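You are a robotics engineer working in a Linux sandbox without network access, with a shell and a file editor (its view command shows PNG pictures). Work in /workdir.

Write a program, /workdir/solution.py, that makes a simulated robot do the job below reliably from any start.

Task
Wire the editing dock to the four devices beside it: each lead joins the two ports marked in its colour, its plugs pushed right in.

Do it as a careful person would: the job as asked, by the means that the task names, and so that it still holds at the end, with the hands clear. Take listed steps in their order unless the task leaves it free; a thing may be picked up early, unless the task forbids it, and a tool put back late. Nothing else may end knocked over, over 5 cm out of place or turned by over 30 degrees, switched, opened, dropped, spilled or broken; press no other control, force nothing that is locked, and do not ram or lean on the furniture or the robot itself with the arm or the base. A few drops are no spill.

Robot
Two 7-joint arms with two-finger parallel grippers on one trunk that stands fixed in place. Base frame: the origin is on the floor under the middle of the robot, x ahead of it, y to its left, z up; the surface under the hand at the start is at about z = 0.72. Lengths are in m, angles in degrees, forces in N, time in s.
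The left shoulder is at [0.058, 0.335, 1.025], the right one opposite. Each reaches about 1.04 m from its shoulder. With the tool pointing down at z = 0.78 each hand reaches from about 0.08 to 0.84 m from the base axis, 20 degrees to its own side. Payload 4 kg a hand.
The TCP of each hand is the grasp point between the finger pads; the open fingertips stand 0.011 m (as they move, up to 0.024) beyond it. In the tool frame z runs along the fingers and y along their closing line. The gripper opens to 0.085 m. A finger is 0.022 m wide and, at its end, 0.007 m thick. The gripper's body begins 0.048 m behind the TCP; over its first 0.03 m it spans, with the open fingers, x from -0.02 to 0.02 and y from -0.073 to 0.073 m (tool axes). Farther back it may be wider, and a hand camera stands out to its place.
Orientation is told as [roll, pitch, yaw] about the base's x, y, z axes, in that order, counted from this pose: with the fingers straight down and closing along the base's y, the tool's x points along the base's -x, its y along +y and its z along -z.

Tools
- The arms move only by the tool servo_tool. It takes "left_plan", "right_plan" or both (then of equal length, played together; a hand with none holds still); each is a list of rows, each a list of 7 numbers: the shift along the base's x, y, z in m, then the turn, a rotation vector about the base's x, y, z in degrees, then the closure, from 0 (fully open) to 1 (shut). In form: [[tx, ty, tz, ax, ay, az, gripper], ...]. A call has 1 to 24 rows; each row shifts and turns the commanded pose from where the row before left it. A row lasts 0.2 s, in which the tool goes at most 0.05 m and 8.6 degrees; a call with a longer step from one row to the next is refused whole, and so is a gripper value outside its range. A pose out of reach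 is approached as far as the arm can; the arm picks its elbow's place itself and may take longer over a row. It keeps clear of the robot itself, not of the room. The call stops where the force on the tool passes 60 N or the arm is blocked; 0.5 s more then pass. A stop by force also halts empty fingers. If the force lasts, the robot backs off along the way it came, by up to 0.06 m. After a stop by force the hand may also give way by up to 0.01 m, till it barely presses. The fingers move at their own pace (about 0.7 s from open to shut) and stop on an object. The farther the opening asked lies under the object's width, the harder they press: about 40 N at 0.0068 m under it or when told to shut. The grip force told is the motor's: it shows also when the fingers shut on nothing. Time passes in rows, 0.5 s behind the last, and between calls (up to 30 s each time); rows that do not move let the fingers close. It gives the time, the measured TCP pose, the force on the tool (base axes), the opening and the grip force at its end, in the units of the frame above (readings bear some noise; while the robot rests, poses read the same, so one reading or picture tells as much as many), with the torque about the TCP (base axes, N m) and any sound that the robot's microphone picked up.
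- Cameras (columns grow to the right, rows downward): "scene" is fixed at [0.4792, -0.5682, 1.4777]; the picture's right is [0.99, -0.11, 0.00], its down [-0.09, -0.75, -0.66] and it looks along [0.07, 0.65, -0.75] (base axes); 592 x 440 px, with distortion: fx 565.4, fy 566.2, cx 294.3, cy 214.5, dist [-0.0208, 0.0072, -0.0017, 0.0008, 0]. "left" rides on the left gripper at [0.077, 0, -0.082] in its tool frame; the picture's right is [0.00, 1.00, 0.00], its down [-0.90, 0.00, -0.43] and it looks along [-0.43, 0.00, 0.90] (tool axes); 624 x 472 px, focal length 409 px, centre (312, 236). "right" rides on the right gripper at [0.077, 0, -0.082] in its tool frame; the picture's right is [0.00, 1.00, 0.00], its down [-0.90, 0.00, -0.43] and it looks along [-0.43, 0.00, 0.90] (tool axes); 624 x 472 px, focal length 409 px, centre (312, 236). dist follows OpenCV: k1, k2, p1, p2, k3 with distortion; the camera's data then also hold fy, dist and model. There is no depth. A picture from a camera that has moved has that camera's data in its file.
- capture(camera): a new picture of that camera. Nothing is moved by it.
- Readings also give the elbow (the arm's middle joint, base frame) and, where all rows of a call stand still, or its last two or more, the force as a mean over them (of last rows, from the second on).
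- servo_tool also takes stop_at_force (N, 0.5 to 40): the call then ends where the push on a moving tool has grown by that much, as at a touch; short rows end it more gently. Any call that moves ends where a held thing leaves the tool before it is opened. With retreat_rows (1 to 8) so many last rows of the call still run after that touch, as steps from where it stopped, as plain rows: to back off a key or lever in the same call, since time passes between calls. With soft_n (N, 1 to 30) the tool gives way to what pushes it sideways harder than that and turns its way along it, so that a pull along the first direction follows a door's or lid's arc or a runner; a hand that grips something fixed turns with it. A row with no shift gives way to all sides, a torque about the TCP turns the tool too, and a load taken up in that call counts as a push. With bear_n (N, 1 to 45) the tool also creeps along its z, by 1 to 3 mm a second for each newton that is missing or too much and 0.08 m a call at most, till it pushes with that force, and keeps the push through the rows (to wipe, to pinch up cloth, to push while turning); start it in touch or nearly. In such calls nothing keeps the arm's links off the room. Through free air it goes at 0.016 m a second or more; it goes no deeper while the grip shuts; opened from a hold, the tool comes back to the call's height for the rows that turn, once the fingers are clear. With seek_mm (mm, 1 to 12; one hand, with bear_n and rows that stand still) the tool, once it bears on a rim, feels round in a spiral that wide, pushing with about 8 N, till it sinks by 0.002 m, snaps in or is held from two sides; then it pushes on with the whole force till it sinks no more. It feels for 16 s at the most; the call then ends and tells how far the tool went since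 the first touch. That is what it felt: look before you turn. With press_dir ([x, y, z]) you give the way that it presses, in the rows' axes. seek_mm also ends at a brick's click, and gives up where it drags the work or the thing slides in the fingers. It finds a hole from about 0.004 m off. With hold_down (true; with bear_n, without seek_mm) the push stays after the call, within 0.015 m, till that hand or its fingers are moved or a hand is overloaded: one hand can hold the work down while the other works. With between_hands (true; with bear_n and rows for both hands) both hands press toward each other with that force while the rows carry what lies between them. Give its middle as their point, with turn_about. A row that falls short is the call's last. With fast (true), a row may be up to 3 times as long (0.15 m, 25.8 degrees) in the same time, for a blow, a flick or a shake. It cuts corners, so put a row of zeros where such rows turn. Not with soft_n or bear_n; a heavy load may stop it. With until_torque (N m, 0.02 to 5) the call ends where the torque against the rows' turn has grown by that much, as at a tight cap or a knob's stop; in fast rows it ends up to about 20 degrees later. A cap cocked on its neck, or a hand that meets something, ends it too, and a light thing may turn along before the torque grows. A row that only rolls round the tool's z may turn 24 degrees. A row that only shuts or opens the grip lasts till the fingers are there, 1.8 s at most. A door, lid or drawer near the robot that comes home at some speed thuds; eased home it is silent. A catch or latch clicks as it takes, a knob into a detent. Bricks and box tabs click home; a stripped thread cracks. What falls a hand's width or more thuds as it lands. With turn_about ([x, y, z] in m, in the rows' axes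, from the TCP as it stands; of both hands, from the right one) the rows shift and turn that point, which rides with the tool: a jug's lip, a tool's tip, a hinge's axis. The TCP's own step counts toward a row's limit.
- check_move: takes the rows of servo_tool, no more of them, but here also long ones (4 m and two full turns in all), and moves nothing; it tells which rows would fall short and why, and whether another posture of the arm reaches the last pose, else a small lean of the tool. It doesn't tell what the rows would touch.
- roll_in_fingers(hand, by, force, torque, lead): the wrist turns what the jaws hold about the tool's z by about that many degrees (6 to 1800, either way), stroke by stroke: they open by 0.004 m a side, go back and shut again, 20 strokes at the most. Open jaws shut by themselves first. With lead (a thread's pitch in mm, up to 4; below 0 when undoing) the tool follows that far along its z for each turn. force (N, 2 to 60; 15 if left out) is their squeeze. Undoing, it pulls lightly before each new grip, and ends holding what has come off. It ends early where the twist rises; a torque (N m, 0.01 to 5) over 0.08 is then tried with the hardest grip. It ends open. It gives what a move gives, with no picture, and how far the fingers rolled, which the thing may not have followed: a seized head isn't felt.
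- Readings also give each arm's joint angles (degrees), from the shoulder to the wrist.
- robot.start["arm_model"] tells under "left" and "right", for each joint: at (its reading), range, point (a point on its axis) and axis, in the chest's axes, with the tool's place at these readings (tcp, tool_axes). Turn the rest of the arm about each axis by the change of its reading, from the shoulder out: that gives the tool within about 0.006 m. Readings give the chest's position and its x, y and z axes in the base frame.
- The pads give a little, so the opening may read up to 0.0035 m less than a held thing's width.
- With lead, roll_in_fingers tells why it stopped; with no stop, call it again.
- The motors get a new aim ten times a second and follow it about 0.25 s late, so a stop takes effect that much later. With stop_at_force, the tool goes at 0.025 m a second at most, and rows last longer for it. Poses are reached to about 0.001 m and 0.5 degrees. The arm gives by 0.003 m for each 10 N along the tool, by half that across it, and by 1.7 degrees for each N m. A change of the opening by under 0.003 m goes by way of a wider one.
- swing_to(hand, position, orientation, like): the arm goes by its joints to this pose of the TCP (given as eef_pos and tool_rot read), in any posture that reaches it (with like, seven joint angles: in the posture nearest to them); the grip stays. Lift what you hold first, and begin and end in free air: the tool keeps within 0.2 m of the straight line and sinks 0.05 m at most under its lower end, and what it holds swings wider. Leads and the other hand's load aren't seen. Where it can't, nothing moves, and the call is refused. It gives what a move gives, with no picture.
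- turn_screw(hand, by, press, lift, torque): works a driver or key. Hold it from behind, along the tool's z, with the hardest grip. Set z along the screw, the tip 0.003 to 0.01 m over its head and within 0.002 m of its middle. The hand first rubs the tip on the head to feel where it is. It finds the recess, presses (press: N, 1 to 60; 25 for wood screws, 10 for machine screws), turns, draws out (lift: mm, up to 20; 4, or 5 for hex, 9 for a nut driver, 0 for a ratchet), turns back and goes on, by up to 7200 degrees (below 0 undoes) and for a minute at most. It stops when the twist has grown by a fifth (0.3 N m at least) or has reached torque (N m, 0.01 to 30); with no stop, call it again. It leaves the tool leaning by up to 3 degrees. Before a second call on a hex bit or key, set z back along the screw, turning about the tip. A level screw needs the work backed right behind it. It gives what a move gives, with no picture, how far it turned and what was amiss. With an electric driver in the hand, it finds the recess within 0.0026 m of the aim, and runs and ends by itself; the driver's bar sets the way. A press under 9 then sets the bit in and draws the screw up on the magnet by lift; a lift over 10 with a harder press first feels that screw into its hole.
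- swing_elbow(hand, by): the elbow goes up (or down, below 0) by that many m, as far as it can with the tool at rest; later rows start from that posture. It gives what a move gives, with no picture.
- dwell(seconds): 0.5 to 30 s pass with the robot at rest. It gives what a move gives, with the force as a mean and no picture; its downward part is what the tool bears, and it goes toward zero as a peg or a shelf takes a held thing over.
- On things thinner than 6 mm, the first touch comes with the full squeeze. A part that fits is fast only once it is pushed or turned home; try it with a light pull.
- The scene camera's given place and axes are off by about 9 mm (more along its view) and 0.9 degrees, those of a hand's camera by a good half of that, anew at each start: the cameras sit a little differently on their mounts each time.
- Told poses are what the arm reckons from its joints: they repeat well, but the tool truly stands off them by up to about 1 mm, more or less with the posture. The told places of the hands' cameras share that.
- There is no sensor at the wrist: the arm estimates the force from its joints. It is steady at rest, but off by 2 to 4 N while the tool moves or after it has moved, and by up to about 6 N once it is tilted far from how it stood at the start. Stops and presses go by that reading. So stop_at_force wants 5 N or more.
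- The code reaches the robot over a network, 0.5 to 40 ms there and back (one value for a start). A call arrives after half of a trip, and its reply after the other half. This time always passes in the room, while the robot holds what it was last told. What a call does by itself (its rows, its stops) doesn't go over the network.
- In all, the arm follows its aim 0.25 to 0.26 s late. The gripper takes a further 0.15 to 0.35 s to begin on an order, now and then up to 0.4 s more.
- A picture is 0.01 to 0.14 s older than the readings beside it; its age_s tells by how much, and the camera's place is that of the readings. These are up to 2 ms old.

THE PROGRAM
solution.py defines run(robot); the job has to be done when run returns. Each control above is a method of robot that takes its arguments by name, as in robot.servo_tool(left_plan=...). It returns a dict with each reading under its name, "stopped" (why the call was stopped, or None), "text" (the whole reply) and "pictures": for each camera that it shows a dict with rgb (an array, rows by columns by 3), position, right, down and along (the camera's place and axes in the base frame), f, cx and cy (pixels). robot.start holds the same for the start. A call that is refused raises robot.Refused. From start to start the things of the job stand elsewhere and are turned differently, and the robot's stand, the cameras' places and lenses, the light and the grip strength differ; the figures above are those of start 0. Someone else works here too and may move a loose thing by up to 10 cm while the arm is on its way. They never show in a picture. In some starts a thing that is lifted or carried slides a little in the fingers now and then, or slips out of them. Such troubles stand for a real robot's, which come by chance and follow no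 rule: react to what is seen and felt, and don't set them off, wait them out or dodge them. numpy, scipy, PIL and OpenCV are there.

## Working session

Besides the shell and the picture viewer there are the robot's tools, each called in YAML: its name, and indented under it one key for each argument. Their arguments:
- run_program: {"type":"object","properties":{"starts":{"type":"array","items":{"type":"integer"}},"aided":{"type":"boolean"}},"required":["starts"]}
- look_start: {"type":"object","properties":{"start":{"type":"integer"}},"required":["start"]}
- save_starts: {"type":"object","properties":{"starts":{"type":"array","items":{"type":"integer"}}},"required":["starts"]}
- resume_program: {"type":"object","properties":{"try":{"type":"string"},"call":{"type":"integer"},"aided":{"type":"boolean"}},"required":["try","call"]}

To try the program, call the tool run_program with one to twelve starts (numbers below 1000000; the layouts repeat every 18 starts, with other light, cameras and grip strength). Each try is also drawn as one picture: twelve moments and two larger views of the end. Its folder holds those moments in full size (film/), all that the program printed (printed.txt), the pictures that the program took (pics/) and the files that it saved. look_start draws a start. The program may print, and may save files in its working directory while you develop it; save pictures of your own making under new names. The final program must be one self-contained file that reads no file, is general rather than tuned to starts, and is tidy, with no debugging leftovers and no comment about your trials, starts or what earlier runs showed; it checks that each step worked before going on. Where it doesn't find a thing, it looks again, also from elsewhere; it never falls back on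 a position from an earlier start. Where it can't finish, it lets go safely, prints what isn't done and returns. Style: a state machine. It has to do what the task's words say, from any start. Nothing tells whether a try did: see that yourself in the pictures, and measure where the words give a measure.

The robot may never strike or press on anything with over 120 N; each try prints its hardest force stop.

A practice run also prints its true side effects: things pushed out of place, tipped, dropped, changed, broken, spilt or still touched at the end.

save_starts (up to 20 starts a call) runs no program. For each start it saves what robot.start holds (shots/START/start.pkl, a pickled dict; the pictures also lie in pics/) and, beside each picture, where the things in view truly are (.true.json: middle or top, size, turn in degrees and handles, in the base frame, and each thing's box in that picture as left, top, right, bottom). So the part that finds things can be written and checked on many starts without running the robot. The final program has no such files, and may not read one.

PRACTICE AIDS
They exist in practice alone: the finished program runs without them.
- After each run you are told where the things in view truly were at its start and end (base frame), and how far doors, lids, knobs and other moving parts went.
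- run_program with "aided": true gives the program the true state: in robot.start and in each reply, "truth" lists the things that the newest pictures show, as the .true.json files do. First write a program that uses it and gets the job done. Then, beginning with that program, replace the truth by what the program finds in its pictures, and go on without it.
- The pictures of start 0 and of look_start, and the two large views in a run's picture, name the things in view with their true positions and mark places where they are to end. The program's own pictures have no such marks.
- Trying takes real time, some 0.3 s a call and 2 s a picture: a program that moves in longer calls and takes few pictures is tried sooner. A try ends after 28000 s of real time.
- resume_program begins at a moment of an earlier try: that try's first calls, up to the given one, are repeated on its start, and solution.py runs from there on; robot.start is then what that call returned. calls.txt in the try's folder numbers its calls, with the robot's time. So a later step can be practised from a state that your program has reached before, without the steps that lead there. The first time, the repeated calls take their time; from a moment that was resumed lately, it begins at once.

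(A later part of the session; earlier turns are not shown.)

run_program:
  starts: [7000,7001,7002,7003,7004,7005,7006,7007,7008,7009,7010,7011]

```text
start 7000: the program ran to its end; ended at 438 s after 313 calls; force stops 0; side effects: none; picture: runs/043_start7000/film.png
truly, at the start (base frame, m): red lead middle [0.628, -0.063, 0.733]; red plug middle [0.625, -0.284, 0.736], turned 179.0 degrees; red plug middle [0.631, 0.155, 0.735], turned -1.0 degrees; blue lead middle [0.556, -0.062, 0.733]; blue plug middle [0.553, -0.283, 0.736], turned 179.0 degrees; blue plug middle [0.559, 0.156, 0.735], turned -1.0 degrees; white lead middle [0.663, -0.125, 0.734]; white plug middle [0.666, 0.094, 0.736], turned -1.0 degrees; white plug middle [0.66, -0.343, 0.736], turned 179.0 degrees; yellow lead middle [0.591, -0.124, 0.734]; yellow plug middle [0.594, 0.099, 0.737], turned -1.0 degrees; yellow plug middle [0.588, -0.346, 0.737], turned 179.0 degrees; dock board middle [0.669, -0.095, 0.788], turned -91.0 degrees
truly, at the end (base frame, m): red lead middle [0.59, 0.086, 0.747]; red plug middle [0.695, -0.025, 0.763], turned -91.0 degrees; red plug middle [0.697, 0.18, 0.762], turned -91.0 degrees; blue lead middle [0.582, 0.004, 0.744]; blue plug middle [0.694, -0.072, 0.763], turned -91.0 degrees; blue plug middle [0.695, 0.073, 0.761], turned -91.0 degrees; white lead middle [0.579, -0.185, 0.746]; white plug middle [0.692, -0.118, 0.763], turned -91.0 degrees; white plug middle [0.69, -0.267, 0.763], turned -91.0 degrees; yellow lead middle [0.586, -0.267, 0.747]; yellow plug middle [0.696, -0.165, 0.763], turned -91.0 degrees; yellow plug middle [0.693, -0.378, 0.763], turned -91.0 degrees
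All four leads are connected.

start 7001: the program ran to its end; ended at 565 s after 430 calls; force stops 0; side effects: none; picture: runs/043_start7001/film.png
truly, at the start (base frame, m): red lead middle [0.636, -0.044, 0.733]; red plug middle [0.625, -0.264, 0.736], turned 177.0 degrees; red plug middle [0.647, 0.174, 0.735], turned -3.0 degrees; blue lead middle [0.564, -0.041, 0.733]; blue plug middle [0.553, -0.261, 0.736], turned 177.0 degrees; blue plug middle [0.575, 0.177, 0.735], turned -3.0 degrees; white lead middle [0.669, -0.107, 0.734]; white plug middle [0.68, 0.111, 0.736], turned -3.0 degrees; white plug middle [0.658, -0.325, 0.736], turned 177.0 degrees; yellow lead middle [0.597, -0.103, 0.734]; yellow plug middle [0.608, 0.119, 0.737], turned -3.0 degrees; yellow plug middle [0.586, -0.325, 0.737], turned 177.0 degrees; dock board middle [0.677, -0.077, 0.788], turned -93.0 degrees
truly, at the end (base frame, m): red lead middle [0.603, 0.108, 0.742]; red plug middle [0.704, -0.007, 0.763], turned -96.0 degrees; red plug middle [0.711, 0.197, 0.754], turned -95.0 degrees; blue lead middle [0.594, 0.026, 0.745]; blue plug middle [0.702, -0.055, 0.763], turned -93.0 degrees; blue plug middle [0.709, 0.09, 0.762], turned -95.0 degrees; white lead middle [0.584, -0.163, 0.746]; white plug middle [0.699, -0.102, 0.762], turned -93.0 degrees; white plug middle [0.691, -0.25, 0.763], turned -93.0 degrees; yellow lead middle [0.587, -0.246, 0.747]; yellow plug middle [0.701, -0.149, 0.763], turned -93.0 degrees; yellow plug middle [0.69, -0.361, 0.763], turned -93.0 degrees
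The fingers missed the plug for the backup unit.
The fingers missed the plug for the backup unit.
The fingers missed the plug for the backup unit.
The fingers missed the plug for the backup unit.
The fingers missed the plug for the backup unit.
The fingers missed the plug for the backup unit.
The fingers missed the plug for the backup unit.
Not done: no plug in the backup unit.

start 7002: the program ran to its end; ended at 459 s after 327 calls; force stops 0; side effects: none; picture: runs/043_start7002/film.png
truly, at the start (base frame, m): red lead middle [0.64, 0.059, 0.733]; red plug middle [0.652, -0.162, 0.736], turned -177.0 degrees; red plug middle [0.628, 0.277, 0.735], turned 3.0 degrees; blue lead middle [0.568, 0.055, 0.733]; blue plug middle [0.58, -0.165, 0.736], turned -177.0 degrees; blue plug middle [0.556, 0.273, 0.735], turned 3.0 degrees; white lead middle [0.679, 0.0, 0.734]; white plug middle [0.667, 0.218, 0.736], turned 3.0 degrees; white plug middle [0.691, -0.219, 0.736], turned -177.0 degrees; yellow lead middle [0.607, -0.004, 0.734]; yellow plug middle [0.595, 0.218, 0.737], turned 3.0 degrees; yellow plug middle [0.62, -0.226, 0.737], turned -177.0 degrees; dock board middle [0.684, 0.03, 0.788], turned -87.0 degrees
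truly, at the end (base frame, m): red lead middle [0.592, 0.205, 0.747]; red plug middle [0.704, 0.102, 0.763], turned -87.0 degrees; blue lead middle [0.591, 0.121, 0.746]; blue plug middle [0.707, 0.054, 0.763], turned -86.0 degrees; blue plug middle [0.699, 0.199, 0.763], turned -87.0 degrees; white lead middle [0.6, -0.064, 0.745]; white plug middle [0.708, 0.008, 0.763], turned -87.0 degrees; white plug middle [0.716, -0.14, 0.762], turned -87.0 degrees; yellow lead middle [0.612, -0.148, 0.747]; yellow plug middle [0.715, -0.039, 0.763], turned -87.0 degrees; yellow plug middle [0.727, -0.251, 0.763], turned -87.0 degrees
aim: stopped in row 4 (left hand): the held thing left the tool; the commanded pose is now the measured one
All four leads are connected.

start 7003: the program ran to its end; ended at 385 s after 284 calls; force stops 0; side effects: none; picture: runs/043_start7003/film.png
truly, at the start (base frame, m): red lead middle [0.409, 0.47, 0.733]; red plug middle [0.567, 0.316, 0.736], turned -134.0 degrees; red plug middle [0.253, 0.622, 0.735], turned 46.0 degrees; blue lead middle [0.359, 0.418, 0.733]; blue plug middle [0.517, 0.265, 0.736], turned -134.0 degrees; blue plug middle [0.202, 0.57, 0.735], turned 46.0 degrees; white lead middle [0.478, 0.453, 0.734]; white plug middle [0.321, 0.605, 0.736], turned 46.0 degrees; white plug middle [0.635, 0.301, 0.736], turned -134.0 degrees; yellow lead middle [0.428, 0.402, 0.734]; yellow plug middle [0.268, 0.557, 0.737], turned 46.0 degrees; yellow plug middle [0.588, 0.247, 0.737], turned -134.0 degrees; dock board middle [0.461, 0.478, 0.788], turned -44.0 degrees
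truly, at the end (base frame, m): red lead middle [0.275, 0.545, 0.747]; red plug middle [0.427, 0.545, 0.763], turned -44.0 degrees; red plug middle [0.28, 0.688, 0.762], turned -44.0 degrees; blue lead middle [0.331, 0.482, 0.745]; blue plug middle [0.461, 0.512, 0.763], turned -44.0 degrees; blue plug middle [0.357, 0.613, 0.763], turned -44.0 degrees; white lead middle [0.464, 0.352, 0.746]; white plug middle [0.494, 0.479, 0.763], turned -44.0 degrees; white plug middle [0.601, 0.375, 0.763], turned -44.0 degrees; yellow lead middle [0.529, 0.3, 0.747]; yellow plug middle [0.531, 0.449, 0.763], turned -44.0 degrees; yellow plug middle [0.683, 0.301, 0.763], turned -44.0 degrees; dock board middle [0.461, 0.479, 0.788], turned -44.0 degrees
All four leads are connected.

start 7004: the program ran to its end; ended at 441 s after 317 calls; force stops 0; side effects: none; picture: runs/043_start7004/film.png
truly, at the start (base frame, m): red lead middle [0.643, -0.02, 0.733]; red plug middle [0.643, -0.241, 0.736], turned -180.0 degrees; red plug middle [0.643, 0.198, 0.735], turned 0.0 degrees; blue lead middle [0.571, -0.02, 0.733]; blue plug middle [0.571, -0.241, 0.736], turned -180.0 degrees; blue plug middle [0.571, 0.198, 0.735], turned 0.0 degrees; white lead middle [0.679, -0.081, 0.734]; white plug middle [0.679, 0.137, 0.736], turned 0.0 degrees; white plug middle [0.679, -0.3, 0.736], turned -180.0 degrees; yellow lead middle [0.607, -0.081, 0.734]; yellow plug middle [0.607, 0.141, 0.737], turned 0.0 degrees; yellow plug middle [0.607, -0.304, 0.737], turned -180.0 degrees; dock board middle [0.685, -0.051, 0.788], turned -90.0 degrees
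truly, at the end (base frame, m): red lead middle [0.603, 0.128, 0.747]; red plug middle [0.709, 0.019, 0.762], turned -90.0 degrees; blue lead middle [0.596, 0.044, 0.745]; blue plug middle [0.709, -0.028, 0.762], turned -90.0 degrees; blue plug middle [0.709, 0.117, 0.762], turned -90.0 degrees; white lead middle [0.596, -0.142, 0.746]; white plug middle [0.708, -0.075, 0.763], turned -90.0 degrees; white plug middle [0.709, -0.223, 0.763], turned -90.0 degrees; yellow lead middle [0.604, -0.225, 0.747]; yellow plug middle [0.713, -0.122, 0.763], turned -90.0 degrees; yellow plug middle [0.713, -0.334, 0.763], turned -90.0 degrees
All four leads are connected.

start 7005: the program ran to its end; ended at 436 s after 317 calls; force stops 0; side effects: none; picture: runs/043_start7005/film.png
truly, at the start (base frame, m): red lead middle [0.634, 0.066, 0.733]; red plug middle [0.644, -0.155, 0.736], turned -177.0 degrees; red plug middle [0.624, 0.284, 0.735], turned 3.0 degrees; blue lead middle [0.562, 0.062, 0.733]; blue plug middle [0.572, -0.158, 0.736], turned -177.0 degrees; blue plug middle [0.552, 0.28, 0.735], turned 3.0 degrees; white lead middle [0.672, 0.006, 0.734]; white plug middle [0.662, 0.225, 0.736], turned 3.0 degrees; white plug middle [0.682, -0.212, 0.736], turned -177.0 degrees; yellow lead middle [0.601, 0.003, 0.734]; yellow plug middle [0.59, 0.225, 0.737], turned 3.0 degrees; yellow plug middle [0.611, -0.219, 0.737], turned -177.0 degrees
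truly, at the end (base frame, m): red lead middle [0.587, 0.212, 0.747]; red plug middle [0.698, 0.108, 0.763], turned -87.0 degrees; red plug middle [0.689, 0.312, 0.763], turned -87.0 degrees; blue lead middle [0.585, 0.129, 0.745]; blue plug middle [0.7, 0.061, 0.763], turned -87.0 degrees; blue plug middle [0.693, 0.205, 0.762], turned -87.0 degrees; white lead middle [0.593, -0.058, 0.745]; white plug middle [0.702, 0.014, 0.762], turned -87.0 degrees; white plug middle [0.708, -0.134, 0.763], turned -87.0 degrees; yellow lead middle [0.604, -0.141, 0.747]; yellow plug middle [0.708, -0.033, 0.763], turned -87.0 degrees; yellow plug middle [0.718, -0.245, 0.763], turned -87.0 degrees
All four leads are connected.

start 7006: the program ran to its end; ended at 440 s after 317 calls; force stops 0; side effects: none; picture: runs/043_start7006/film.png
truly, at the start (base frame, m): red lead middle [0.646, 0.086, 0.733]; red plug middle [0.636, -0.134, 0.736], turned 177.0 degrees; red plug middle [0.656, 0.304, 0.735], turned -3.0 degrees; blue lead middle [0.574, 0.089, 0.733]; blue plug middle [0.564, -0.131, 0.736], turned 177.0 degrees; blue plug middle [0.584, 0.307, 0.735], turned -3.0 degrees; white lead middle [0.679, 0.023, 0.734]; white plug middle [0.689, 0.242, 0.736], turned -3.0 degrees; white plug middle [0.669, -0.195, 0.736], turned 177.0 degrees; yellow lead middle [0.607, 0.027, 0.734]; yellow plug middle [0.618, 0.249, 0.737], turned -3.0 degrees; yellow plug middle [0.597, -0.196, 0.737], turned 177.0 degrees; dock board middle [0.686, 0.053, 0.788], turned -93.0 degrees
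truly, at the end (base frame, m): red lead middle [0.613, 0.236, 0.747]; red plug middle [0.714, 0.122, 0.763], turned -93.0 degrees; red plug middle [0.724, 0.326, 0.763], turned -93.0 degrees; blue lead middle [0.603, 0.154, 0.745]; blue plug middle [0.712, 0.076, 0.763], turned -93.0 degrees; blue plug middle [0.719, 0.22, 0.763], turned -93.0 degrees; white lead middle [0.594, -0.033, 0.745]; white plug middle [0.709, 0.028, 0.762], turned -93.0 degrees; white plug middle [0.702, -0.12, 0.763], turned -93.0 degrees; yellow lead middle [0.597, -0.116, 0.747]; yellow plug middle [0.711, -0.019, 0.763], turned -92.0 degrees; yellow plug middle [0.701, -0.231, 0.763], turned -93.0 degrees
All four leads are connected.

start 7007: the program ran to its end; ended at 395 s after 288 calls; force stops 0; side effects: none; picture: runs/043_start7007/film.png
truly, at the start (base frame, m): red lead middle [0.427, 0.453, 0.733]; red plug middle [0.584, 0.298, 0.736], turned -135.0 degrees; red plug middle [0.273, 0.607, 0.735], turned 45.0 degrees; blue lead middle [0.377, 0.402, 0.733]; blue plug middle [0.533, 0.247, 0.736], turned -135.0 degrees; blue plug middle [0.222, 0.556, 0.735], turned 45.0 degrees; white lead middle [0.496, 0.436, 0.734]; white plug middle [0.341, 0.59, 0.736], turned 45.0 degrees; white plug middle [0.651, 0.282, 0.736], turned -135.0 degrees; yellow lead middle [0.445, 0.385, 0.734]; yellow plug middle [0.287, 0.542, 0.737], turned 45.0 degrees; yellow plug middle [0.603, 0.228, 0.737], turned -135.0 degrees; dock board middle [0.479, 0.461, 0.788], turned -45.0 degrees
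truly, at the end (base frame, m): red lead middle [0.294, 0.53, 0.747]; red plug middle [0.446, 0.528, 0.763], turned -45.0 degrees; red plug middle [0.301, 0.672, 0.762], turned -45.0 degrees; blue lead middle [0.348, 0.468, 0.745]; blue plug middle [0.48, 0.495, 0.763], turned -45.0 degrees; blue plug middle [0.377, 0.597, 0.763], turned -45.0 degrees; white lead middle [0.482, 0.334, 0.746]; white plug middle [0.512, 0.461, 0.763], turned -45.0 degrees; white plug middle [0.618, 0.357, 0.762], turned -45.0 degrees; yellow lead middle [0.545, 0.282, 0.747]; yellow plug middle [0.549, 0.431, 0.763], turned -45.0 degrees; yellow plug middle [0.699, 0.281, 0.763], turned -45.0 degrees; dock board middle [0.479, 0.461, 0.788], turned -45.0 degrees
All four leads are connected.

start 7008: the program ran to its end; ended at 454 s after 310 calls; force stops 0; side effects: none; picture: runs/043_start7008/film.png
truly, at the start (base frame, m): red lead middle [0.627, -0.002, 0.733]; red plug middle [0.636, -0.223, 0.736], turned -178.0 degrees; red plug middle [0.618, 0.216, 0.735], turned 2.0 degrees; blue lead middle [0.555, -0.005, 0.733]; blue plug middle [0.564, -0.226, 0.736], turned -178.0 degrees; blue plug middle [0.547, 0.213, 0.735], turned 2.0 degrees; white lead middle [0.666, -0.062, 0.734]; white plug middle [0.657, 0.156, 0.736], turned 2.0 degrees; white plug middle [0.674, -0.28, 0.736], turned -178.0 degrees; yellow lead middle [0.594, -0.065, 0.734]; yellow plug middle [0.585, 0.158, 0.737], turned 2.0 degrees; yellow plug middle [0.602, -0.287, 0.737], turned -178.0 degrees; dock board middle [0.67, -0.032, 0.788], turned -88.0 degrees
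truly, at the end (base frame, m): red lead middle [0.581, 0.145, 0.746]; red plug middle [0.692, 0.04, 0.763], turned -88.0 degrees; red plug middle [0.683, 0.244, 0.762], turned -88.0 degrees; blue lead middle [0.578, 0.061, 0.743]; blue plug middle [0.694, -0.007, 0.762], turned -88.0 degrees; blue plug middle [0.688, 0.137, 0.761], turned -88.0 degrees; white lead middle [0.585, -0.126, 0.746]; white plug middle [0.695, -0.054, 0.763], turned -88.0 degrees; white plug middle [0.701, -0.203, 0.763], turned -88.0 degrees; yellow lead middle [0.596, -0.208, 0.747]; yellow plug middle [0.701, -0.101, 0.763], turned -88.0 degrees; yellow plug middle [0.709, -0.313, 0.763], turned -88.0 degrees
All four leads are connected.

start 7009: the program ran to its end; ended at 424 s after 316 calls; force stops 0; side effects: none; picture: runs/043_start7009/film.png
truly, at the start (base frame, m): red lead middle [0.644, 0.058, 0.733]; red plug middle [0.635, -0.162, 0.736], turned 178.0 degrees; red plug middle [0.654, 0.276, 0.735], turned -2.0 degrees; blue lead middle [0.573, 0.061, 0.733]; blue plug middle [0.563, -0.159, 0.736], turned 178.0 degrees; blue plug middle [0.582, 0.279, 0.735], turned -2.0 degrees; white lead middle [0.678, -0.004, 0.734]; white plug middle [0.687, 0.214, 0.736], turned -2.0 degrees; white plug middle [0.669, -0.222, 0.736], turned 178.0 degrees; yellow lead middle [0.606, -0.001, 0.734]; yellow plug middle [0.615, 0.221, 0.737], turned -2.0 degrees; yellow plug middle [0.597, -0.223, 0.737], turned 178.0 degrees; dock board middle [0.685, 0.026, 0.788], turned -92.0 degrees
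truly, at the end (base frame, m): red lead middle [0.611, 0.209, 0.746]; red plug middle [0.713, 0.095, 0.763], turned -92.0 degrees; red plug middle [0.721, 0.3, 0.762], turned -92.0 degrees; blue lead middle [0.601, 0.126, 0.745]; blue plug middle [0.711, 0.048, 0.763], turned -92.0 degrees; blue plug middle [0.716, 0.192, 0.762], turned -92.0 degrees; white lead middle [0.593, -0.059, 0.746]; white plug middle [0.708, 0.001, 0.763], turned -93.0 degrees; white plug middle [0.701, -0.147, 0.763], turned -92.0 degrees; yellow lead middle [0.597, -0.145, 0.747]; yellow plug middle [0.71, -0.046, 0.763], turned -92.0 degrees; yellow plug middle [0.701, -0.258, 0.763], turned -92.0 degrees
All four leads are connected.

start 7010: the program ran to its end; ended at 439 s after 317 calls; force stops 0; side effects: none; picture: runs/043_start7010/film.png
truly, at the start (base frame, m): red lead middle [0.631, -0.015, 0.733]; red plug middle [0.636, -0.236, 0.736], turned -179.0 degrees; red plug middle [0.626, 0.203, 0.735], turned 1.0 degrees; blue lead middle [0.559, -0.017, 0.733]; blue plug middle [0.564, -0.237, 0.736], turned -179.0 degrees; blue plug middle [0.554, 0.201, 0.735], turned 1.0 degrees; white lead middle [0.668, -0.075, 0.734]; white plug middle [0.663, 0.143, 0.736], turned 1.0 degrees; white plug middle [0.673, -0.294, 0.736], turned -179.0 degrees; yellow lead middle [0.596, -0.077, 0.734]; yellow plug middle [0.591, 0.146, 0.737], turned 1.0 degrees; yellow plug middle [0.601, -0.299, 0.737], turned -179.0 degrees; dock board middle [0.674, -0.045, 0.788], turned -89.0 degrees
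truly, at the end (base frame, m): red lead middle [0.588, 0.133, 0.747]; red plug middle [0.697, 0.026, 0.763], turned -89.0 degrees; red plug middle [0.692, 0.23, 0.763], turned -89.0 degrees; blue lead middle [0.583, 0.049, 0.745]; blue plug middle [0.698, -0.021, 0.763], turned -89.0 degrees; blue plug middle [0.694, 0.123, 0.762], turned -89.0 degrees; white lead middle [0.587, -0.137, 0.746]; white plug middle [0.698, -0.068, 0.762], turned -89.0 degrees; white plug middle [0.701, -0.217, 0.763], turned -89.0 degrees; yellow lead middle [0.596, -0.221, 0.747]; yellow plug middle [0.703, -0.115, 0.763], turned -89.0 degrees; yellow plug middle [0.707, -0.328, 0.763], turned -89.0 degrees
All four leads are connected.

start 7011: the program ran to its end; ended at 463 s after 317 calls; force stops 0; side effects: none; picture: runs/043_start7011/film.png
truly, at the start (base frame, m): red lead middle [0.641, 0.004, 0.733]; red plug middle [0.638, -0.216, 0.736], turned 179.0 degrees; red plug middle [0.643, 0.222, 0.735], turned -1.0 degrees; blue lead middle [0.569, 0.005, 0.733]; blue plug middle [0.566, -0.216, 0.736], turned 179.0 degrees; blue plug middle [0.571, 0.223, 0.735], turned -1.0 degrees; white lead middle [0.676, -0.057, 0.734]; white plug middle [0.678, 0.161, 0.736], turned -1.0 degrees; white plug middle [0.674, -0.276, 0.736], turned 179.0 degrees; yellow lead middle [0.604, -0.056, 0.734]; yellow plug middle [0.606, 0.166, 0.737], turned -1.0 degrees; yellow plug middle [0.602, -0.279, 0.737], turned 179.0 degrees; dock board middle [0.682, -0.027, 0.788], turned -91.0 degrees
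truly, at the end (base frame, m): red lead middle [0.602, 0.154, 0.747]; red plug middle [0.707, 0.043, 0.763], turned -91.0 degrees; red plug middle [0.709, 0.248, 0.762], turned -91.0 degrees; blue lead middle [0.595, 0.07, 0.746]; blue plug middle [0.707, -0.004, 0.763], turned -91.0 degrees; blue plug middle [0.708, 0.141, 0.763], turned -91.0 degrees; white lead middle [0.593, -0.115, 0.746]; white plug middle [0.706, -0.051, 0.763], turned -91.0 degrees; white plug middle [0.704, -0.199, 0.763], turned -91.0 degrees; yellow lead middle [0.6, -0.2, 0.747]; yellow plug middle [0.709, -0.098, 0.763], turned -91.0 degrees; yellow plug middle [0.707, -0.31, 0.763], turned -91.0 degrees
All four leads are connected.
```

```bash
cd /workdir; ls; ls runs | tail -20; wc -l src/*.py; cat runs/043_start7001/log.txt | head -200
```

```text
__pycache__
dev
pics
runs
shots
solution.py
src
start0
view
042_start6004
042_start6005
042_start6006
042_start6007
042_start6008
042_start6009
042_start6013
042_start6017
043_start7000
043_start7001
043_start7002
043_start7003
043_start7004
043_start7005
043_start7006
043_start7007
043_start7008
043_start7009
043_start7010
043_start7011
  101 src/a_model.py
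  104 src/b_view.py
  122 src/c_board.py
  252 src/d_plug.py
  185 src/e_arm.py
   88 src/f_grasp.py
  480 src/g_job.py
   89 src/z_dev.py
 1421 total
get_ready  t=0 c=0 
find_board  t=36 c=6 
   pic 1 left
calibrate  t=40 c=10 
   pic 2 right
   pic 3 right
   pic 4 right
   pic 5 right
   pic 6 right
   pic 7 right
   pic 8 right
   board 35 rings [-3.6 -4.9  1. ] [ 0.2 -0.   0. ] abs [716.1 -79.3 732. ] [-2.9 -0.   0. ] mount [-4.7 -3.5  2.3] [-0.42  0.04 -0.19  0.01 -0.03 -0.03 -0.03 -0.02]
   board 35 rings [-0.1 -0.1  0. ] [-0. -0.  0.] abs [716.  -79.3 731.9] [-2.9 -0.   0. ] mount [-4.7 -3.5  2.2] [-0.42  0.05 -0.18  0.02 -0.03 -0.04 -0.03 -0.02]
   pic 9 left
   pic 10 left
   pic 11 left
   pic 12 left
   pic 13 left
   pic 14 left
   pic 15 left
   board 37 rings [ 3.  -8.8 -1.4] [ 0.2 -0.   0. ] abs [715.5 -79.7 729.6] [-3.1 -0.   0. ] mount [ -4.7   2.8 -18.8] [ 0.19 -0.15 -0.08 -0.    0.01 -0.03 -0.04 -0.03]
   board 37 rings [-0.7  1.2  0. ] [ 0.2 -0.   0. ] abs [714.9 -78.5 727.5] [-2.8 -0.   0. ] mount [ -4.5   3.4 -19.7] [ 0.27 -0.17 -0.28  0.24  0.06 -0.09 -0.01 -0.08]
next_port left t=87 c=58 bias [array([-0.5,  0. ,  0.9]), array([ 3.8, -0.1, -6. ])]
===== dock (white) try 1
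find_plug left t=87 c=58 
   pic 16 left
   board 5 rings [-0.2 -0.5  0. ] [ 0. -0.  0.]
   fit white HDMI 1 seen 1.00 at [-45.8 205.    5.1] [89.6 -0.3 -0. ] moved [ 1.   0.8 -0.4] [-0.4 -0.3 -0. ] 
approach left t=91 c=62 
   pic 17 right
   pic 18 right
   fit white HDMI 2 seen 0.81 at [-44.7 204.3   5.5] [90.2 -0.7  0.6] moved [-0.7 -1.1  0.3] [ 0.6 -0.5  0.6] 
take right t=101 c=69 slide 0 aside 16 tilt 15 roll -10 [-82 -72  21]
carry right t=108 c=73 w 0.0209 held [17.7 -0.  -4.7] [  0.  -15.8   0.5] dev [0.  0.4 1.3] [-0.2  0.  -0.5]
aim right t=111 c=75  [-78 -70 -41]
   pic 19 right
   board 1 rings [ 2.  -0.5  0. ] [-0.1 -0.   0. ]
   fit white HDMI 1 seen 0.74 at [-87.2 -23.7  47.1] [ 0.   0.1 -0.2] moved [-0.1 -0.3 -0.4] [0.2 0.2 0. ] 
insert right t=114 c=78 w 0.0211 held [17.5 -0.3 -5.1] [  0.2 -15.6   0.6] [-71 -71 -83]
   call 81 right F [-1.4  1.1  1.5] w 0.0211 stopped in row 3 (right hand): it sank and bears again, or is held from two sides; the commanded pose is now the measured one ['the right tool went since the first touch: [0.0075, 0.0008, 0.0021]', 'heard: snap']
release right t=125 c=81 plug at [-0.7 -0.  -0.2] [-1.4 -0.5 -1.5] stretch 0.611
   pic 20 right
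   board 5 rings [-0.5  0.   0. ] [ 0.1 -0.   0. ]
   fit white HDMI 1 seen 1.00 at [ -0.  -23.1  32.1] [-0.7  0.3 -0.1] moved [1.  0.4 0.1] [-0.7  0.3 -0.1] 
   fit white HDMI 1 seen 1.00 at [ -0.1 -23.1  32.2] [-0.7  0.3 -0.1] moved [8.9 0.4 0.2] [-0.7  0.3 -0.1] 
>> Connected: dock (white).
next_port right t=132 c=87 
===== preview screen try 1
find_plug right t=132 c=87 
   pic 21 right
   board 4 rings [0.1 0.4 0. ] [-0.1 -0.   0. ]
   fit white HDMI 1 seen 0.40 at [-101.5 -253.8    5.3] [-85.    0.6   0. ] moved [-1.  -0.5 -0.2] [12.5  0.6  0. ] 
   fit white HDMI 1 seen 0.32 at [-101.6 -255.9    5.4] [-86.2   0.9   0.3] moved [-2.9 -0.4 -0.1] [11.3  0.9  0.3] 
   fit white HDMI 1 seen 0.35 at [-104.5 -249.5    4.9] [-92.7  -0.4   0.1] moved [-0.8 -4.1 -0.6] [ 4.8 -0.4  0.1] 
   fit white HDMI 1 seen 0.95 at [ -41.3 -261.7    5.6] [-75.3   0.3   0.1] moved [-2.6  3.9  0.1] [7.2 0.3 0.1] 
approach right t=135 c=90 
   pic 22 right
   pic 23 right
   fit white HDMI 2 seen 0.98 at [ -41.3 -261.5    6.2] [-74.8  -0.6  -0.4] moved [-0.2  0.1  0.7] [ 0.6 -0.9 -0.5] 
take right t=142 c=96 slide 0 aside -24 tilt 22 roll 10 [ -55  -71 -142]
carry right t=149 c=101 w 0.0209 held [18.1 -0.  -5.7] [  0.  -22.6  -0.2] dev [-1.1  0.1 -0.3] [ 0.2 -0.   0.1]
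aim right t=150 c=102  [ -53  -78 -132]
   pic 24 right
   board 0 rings [0. 0. 0.] [ 0. -0.  0.]
   board 0 rings [0. 0. 0.] [ 0. -0.  0.]
   fit white HDMI 1 seen 0.68 at [ -83.6 -172.5   46.6] [-0.3  1.   0.4] moved [ 1.1 -0.3 -0.2] [0.1 1.  0.2] 
insert right t=154 c=105 w 0.0211 held [19.  -0.3 -6.4] [  0.1 -21.6  -0. ] [-64 -54 -87]
   call 110 right F [-1.5  1.6  0.9] w 0.0211 stopped in row 3 (right hand): it sank and bears again, or is held from two sides; the commanded pose is now the measured one ['the right tool went since the first touch: [0.0074, -0.0002, 0.0017]', 'heard: snap']
release right t=162 c=110 plug at [-0.4  0.2  0.3] [ 0.3  0.3 -0.1] stretch 0.516
   pic 25 right
   board 4 rings [-0.  0.  0.] [ 0. -0.  0.]
   fit white HDMI 1 seen 1.00 at [   0.2 -171.9   32.1] [ 0.1  0.3 -0.1] moved [1.2 0.6 0.1] [ 0.1  0.3 -0.1] 
   fit white HDMI 1 seen 1.00 at [   0.  -171.9   32.2] [ 0.1  0.4 -0.1] moved [9.  0.6 0.2] [ 0.1  0.4 -0.1] 
>> Connected: preview screen.
next_port right t=168 c=116 
===== place aside try 1
find_plug right t=168 c=116 
   pic 26 right
   board 5 rings [ 0.2 -0.3  0. ] [ 0. -0.  0.]
   fit blue USB-C 1 seen 0.23 at [-154.  -204.8    5.2] [-90.1   0.2  -0.4] moved [-1.2 -0.   0.2] [-0.1  0.2 -0.4] 
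   fit blue USB-C 1 seen 0.23 at [-154.  -204.9    5.2] [-90.1   0.3  -0.4] moved [-5.1 -0.   0.2] [-0.1  0.3 -0.4] 
   fit blue USB-C 1 seen 0.23 at [-154.  -204.8    5.2] [-90.    0.1  -0.4] moved [ 2.8 -0.   0.2] [-0.   0.1 -0.4] 
   fit blue USB-A 1 seen 1.00 at [-154.  -204.9    4.8] [-90.1   0.3   0.1] moved [-1.1  0.  -0.2] [-0.1  0.3  0.1] 
approach right t=170 c=119 
   pic 27 right
   pic 28 right
   fit blue USB-A 2 seen 1.00 at [-154.1 -205.2    5.3] [-89.6  -1.1  -0.1] moved [ 0.2 -0.2  0.5] [ 0.5 -1.4 -0.2] 
take right t=178 c=125 slide -0 aside 0 tilt 15 roll 0 [ -45  -70 -148]
put_aside right t=183 c=129 
let_go right t=186 c=130 w 0.0172 at [-154.1 -297.6    6.5] [-89.9  16.4   0.1]
next_port right t=189 c=132 
===== picture server try 1
find_plug right t=189 c=132 
   pic 29 right
   board 5 rings [-0.4  0.   0. ] [ 0. -0.  0.]
   fit yellow RJ45 1 seen 1.00 at [-117.7 -265.3    6.2] [-89.5   0.1   0.3] moved [-1.7  0.3 -0.3] [0.5 0.1 0.3] 
approach right t=193 c=135 
   pic 30 right
   pic 31 right
   fit yellow RJ45 2 seen 0.99 at [-117.8 -264.5    7.4] [-89.7  -0.8  -0.3] moved [-0.8 -0.1  1.2] [-0.3 -0.8 -0.6] 
take right t=200 c=141 slide -0 aside 0 tilt 15 roll 0 [ -44  -70 -139]
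carry right t=206 c=145 w 0.0147 held [18.  -0.  -2.3] [  0.  -15.6  -0.1] dev [0.1 0.2 0.6] [-0.2 -0.2 -0.2]
aim right t=207 c=146  [ -42  -67 -140]
   pic 32 right
   board 0 rings [0. 0. 0.] [-0. -0.  0.]
   board 0 rings [0. 0. 0.] [-0. -0.  0.]
   fit yellow RJ45 1 seen 0.80 at [ -85.2 -283.1   48.9] [-0.3 -0.9  1. ] moved [-0.9 -0.3 -0.4] [-0.1 -0.9  0.8] 
insert right t=212 c=149 w 0.0152 held [17.1 -0.3 -2.4] [ -0.1 -16.5   0.7] [-60 -48 -60]
   call 153 right F [-0.2  0.4  0.9] w 0.0152 stopped in row 3 (right hand): it sank and bears again, or is held from two sides; the commanded pose is now the measured one ['the right tool went since the first touch: [0.009, -0.0004, 0.0026]', 'heard: snap']
release right t=219 c=153 plug at [-1.  -0.3  0.3] [-0.  -0.9  0.3] stretch 0.540
   pic 33 right
   board 2 rings [-0.5  0.3  0. ] [ 0.2 -0.   0. ]
   fit yellow RJ45 1 seen 1.00 at [  -0.2 -282.9   32. ] [-0.2  0.1 -0.1] moved [0.8 0.1 0. ] [-0.2  0.1 -0.1] 
   fit yellow RJ45 1 seen 1.00 at [  -0.4 -282.9   32.2] [-0.2  0.2 -0. ] moved [12.6  0.1  0.2] [-0.2  0.2 -0. ] 
>> Connected: picture server.
next_port right t=225 c=159 
===== dock (yellow) try 1
find_plug right t=225 c=159 
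   pic 34 right
   board 7 rings [ 0.8 -0.3  0. ] [-0.2 -0.   0. ]
   fit yellow RJ45 1 seen 0.98 at [-125.   101.6    6.3] [82.2  0.3 -0.9] moved [-0.2 -0.2 -0.2] [-0.3  0.3 -0.9] 
approach right t=229 c=162 
   pic 35 right
   pic 36 right
   fit yellow RJ45 2 seen 0.97 at [-125.7  100.8    6.6] [82.9 -0.7 -0.9] moved [-0.9  0.6  0.3] [ 0.7 -1.   0.1] 
take right t=236 c=168 slide 0 aside 0 tilt 15 roll -0 [-76 -67  13]
carry right t=243 c=174 w 0.0152 held [18.2  0.  -2.7] [ -0.  -15.8  -0.5] dev [-0.2 -0.2  0.4] [0.2 0.1 0.1]
aim right t=248 c=176  [-65 -49 -78]
   pic 37 right
   board 0 rings [ 0. -0.  0.] [ 0. -0.  0.]
   board 0 rings [ 0. -0.  0.] [ 0. -0.  0.]
   fit yellow RJ45 1 seen 0.80 at [-84.6 -70.5  48. ] [ 0.4 -0.2  1.8] moved [ 0.2  0.  -0. ] [ 0.2 -0.   1.4] 
insert right t=251 c=179 w 0.0147 held [18.4  0.  -2.8] [  0.2 -15.9   0.9] [-58 -56 -78]
   call 182 right F [-2.   0.4  1.1] w 0.0147 stopped in row 3 (right hand): it sank and bears again, or is held from two sides; the commanded pose is now the measured one ['the right tool went since the first touch: [0.0079, -0.0002, 0.0022]', 'heard: snap']
release right t=258 c=182 plug at [-0.4  0.   0.3] [-0.2 -0.4 -0.1] stretch 0.585
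   pic 38 right
   board 5 rings [0.1 0.  0. ] [ 0. -0.  0.]
   fit yellow RJ45 1 seen 1.00 at [ -0.1 -70.4  32. ] [ 0.   0.1 -0. ] moved [0.9 0.1 0. ] [ 0.   0.1 -0. ] 
   fit yellow RJ45 1 seen 0.46 at [-11.9 -70.3  32.1] [ 0.3  0.2 -0. ] moved [1.1 0.2 0.1] [ 0.3  0.2 -0. ] 
>> Connected: dock (yellow).
next_port right t=264 c=188 
===== backup unit try 1
find_plug right t=264 c=188 
   pic 39 left
   board 5 rings [-1.5  0.4  0. ] [ 0.1 -0.   0. ]
   fit red USB-C 1 seen 1.00 at [-81.9 260.6   4.3] [90.1 -0.1  0. ] moved [ 0.6  0.9 -0.2] [ 0.1 -0.1  0. ] 
   fit red USB-A 1 seen 0.81 at [-81.7 260.4   4.2] [89.7 -0.  -0. ] moved [ 0.4  0.7 -0.3] [-0.3 -0.  -0. ] 
approach left t=271 c=192 
   pic 40 left
   pic 41 left
   fit red USB-C 2 seen 1.00 at [-81.7 260.1   5.5] [89.9 -1.6 -0.3] moved [-0.5 -0.2  1.2] [-0.2 -1.5 -0.3] 
take left t=279 c=198 slide 0 aside -0 tilt 15 roll 0 [ -46  -83 -137]
carry left t=285 c=202 w 0.0141 held [17.8 -0.  -4.3] [  0.  -16.7  -0.2] dev [-0.2 -0.   0.2] [0.4 0.1 0. ]
aim left t=291 c=204  [ -60  -52 -108]
   pic 42 left
   board 0 rings [0. 0. 0.] [-0. -0.  0.]
   board 0 rings [0. 0. 0.] [-0. -0.  0.]
   fit red USB-C 1 seen 0.94 at [-89.  275.2  46.6] [ 0.4  0.2 -0.1] moved [-4.   0.2 -0.1] [ 0.3  0.4 -0. ] 
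insert left t=294 c=207 w 0.0141 held [13.9  0.2 -3.3] [  0.4 -16.3  -0.1] [-61 -54 -69]
   call 212 left F [ 2.2  0.1 -0.6] w 0.0 stopped in row 3 (left hand): the held thing left the tool; the commanded pose is now the measured one ['the left tool went since the first touch: [0.0067, 0.0037, 0.0042]']
let_go left t=303 c=212 w 0.0000 at [-12.2 279.   34.1] [-0.6 19.5  0.9]
next_port left t=306 c=214 
check_port left t=306 c=214 
   pic 43 left
   board 3 rings [ 0.1 -0.   0. ] [-0.1 -0.   0. ]
   fit red USB-C 1 seen 1.00 at [ -4.3 274.5  32. ] [2.  0.  0.1] moved [-3.3 -0.5 -0. ] [2.  0.  0.1] 
   fit red USB-C 1 seen 1.00 at [ -4.4 274.5  32. ] [2.  0.1 0.1] moved [ 2.1 -0.5  0. ] [2.  0.1 0.1] 
approach left t=308 c=217 
   pic 44 left
   pic 45 left
   fit red USB-C 2 seen 0.98 at [ -3.4 274.8  31.3] [3.5 1.9 1.1] moved [ 0.9  0.3 -0.7] [1.5 1.9 1. ] 
take left t=314 c=224 slide 0 aside 0 tilt 15 roll -0 [-62 -63 -54]
   call 228 left F [3.1 0.9 0.9] w 0.0 stopped in row 1 (left hand): the held thing left the tool; the commanded pose is now the measured one []
>> The fingers missed the plug for the backup unit.
let_go left t=319 c=228 w 0.0000 at [-21.5 273.3  29.3] [ 3.4 14.7 -0.1]
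next_port left t=322 c=230 
check_port left t=322 c=230 
   pic 46 left
   board 2 rings [-0.8 -0.2  0. ] [-0.3 -0.   0. ]
   fit red USB-C 1 seen 0.91 at [ -5.4 274.3  32. ] [ 2.7 -0.1  0.1] moved [-4.4 -0.7 -0. ] [ 2.7 -0.1  0.1] 
   fit red USB-C 1 seen 0.91 at [ -5.5 274.3  32. ] [2.7 0.1 0.1] moved [ 1.  -0.7  0. ] [2.7 0.1 0.1] 
approach left t=325 c=233 
   pic 47 left
   pic 48 left
   fit red USB-C 2 seen 0.98 at [ -4.  274.9  30.9] [ 5.1  4.7 -1. ] moved [ 1.4  0.5 -1.1] [ 2.4  4.8 -1.1] 
take left t=330 c=240 slide 0 aside 0 tilt 15 roll -0 [-62 -63 -55]
>> The fingers missed the plug for the backup unit.
let_go left t=336 c=244 w 0.0000 at [-21.5 273.2  28.4] [ 5.1 15.3  0.1]
next_port left t=339 c=246 
check_port left t=339 c=246 
   pic 49 left
   board 3 rings [ 0.8 -0.   0. ] [ 0.2 -0.   0. ]
   fit red USB-C 1 seen 0.96 at [ -5.4 275.5  32. ] [-0.6  0.   0. ] moved [-4.4  0.5 -0. ] [-0.6  0.   0. ] 
   fit red USB-C 1 seen 0.96 at [ -5.6 275.5  32.1] [-0.6  0.2 -0. ] moved [0.9 0.5 0.1] [-0.6  0.2 -0. ] 
approach left t=342 c=249 
   pic 50 left
   pic 51 left
   fit red USB-C 2 seen 1.00 at [ -3.9 275.9  30.5] [-0.9  4.8  0.4] moved [ 1.6  0.4 -1.5] [-0.3  4.8  0.4] 
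take left t=347 c=256 slide -0 aside 0 tilt 15 roll 0 [-63 -63 -51]
   call 260 left F [0.4 0.4 0.3] w 0.0 stopped in row 3 (left hand): the held thing left the tool; the commanded pose is now the measured one []
```

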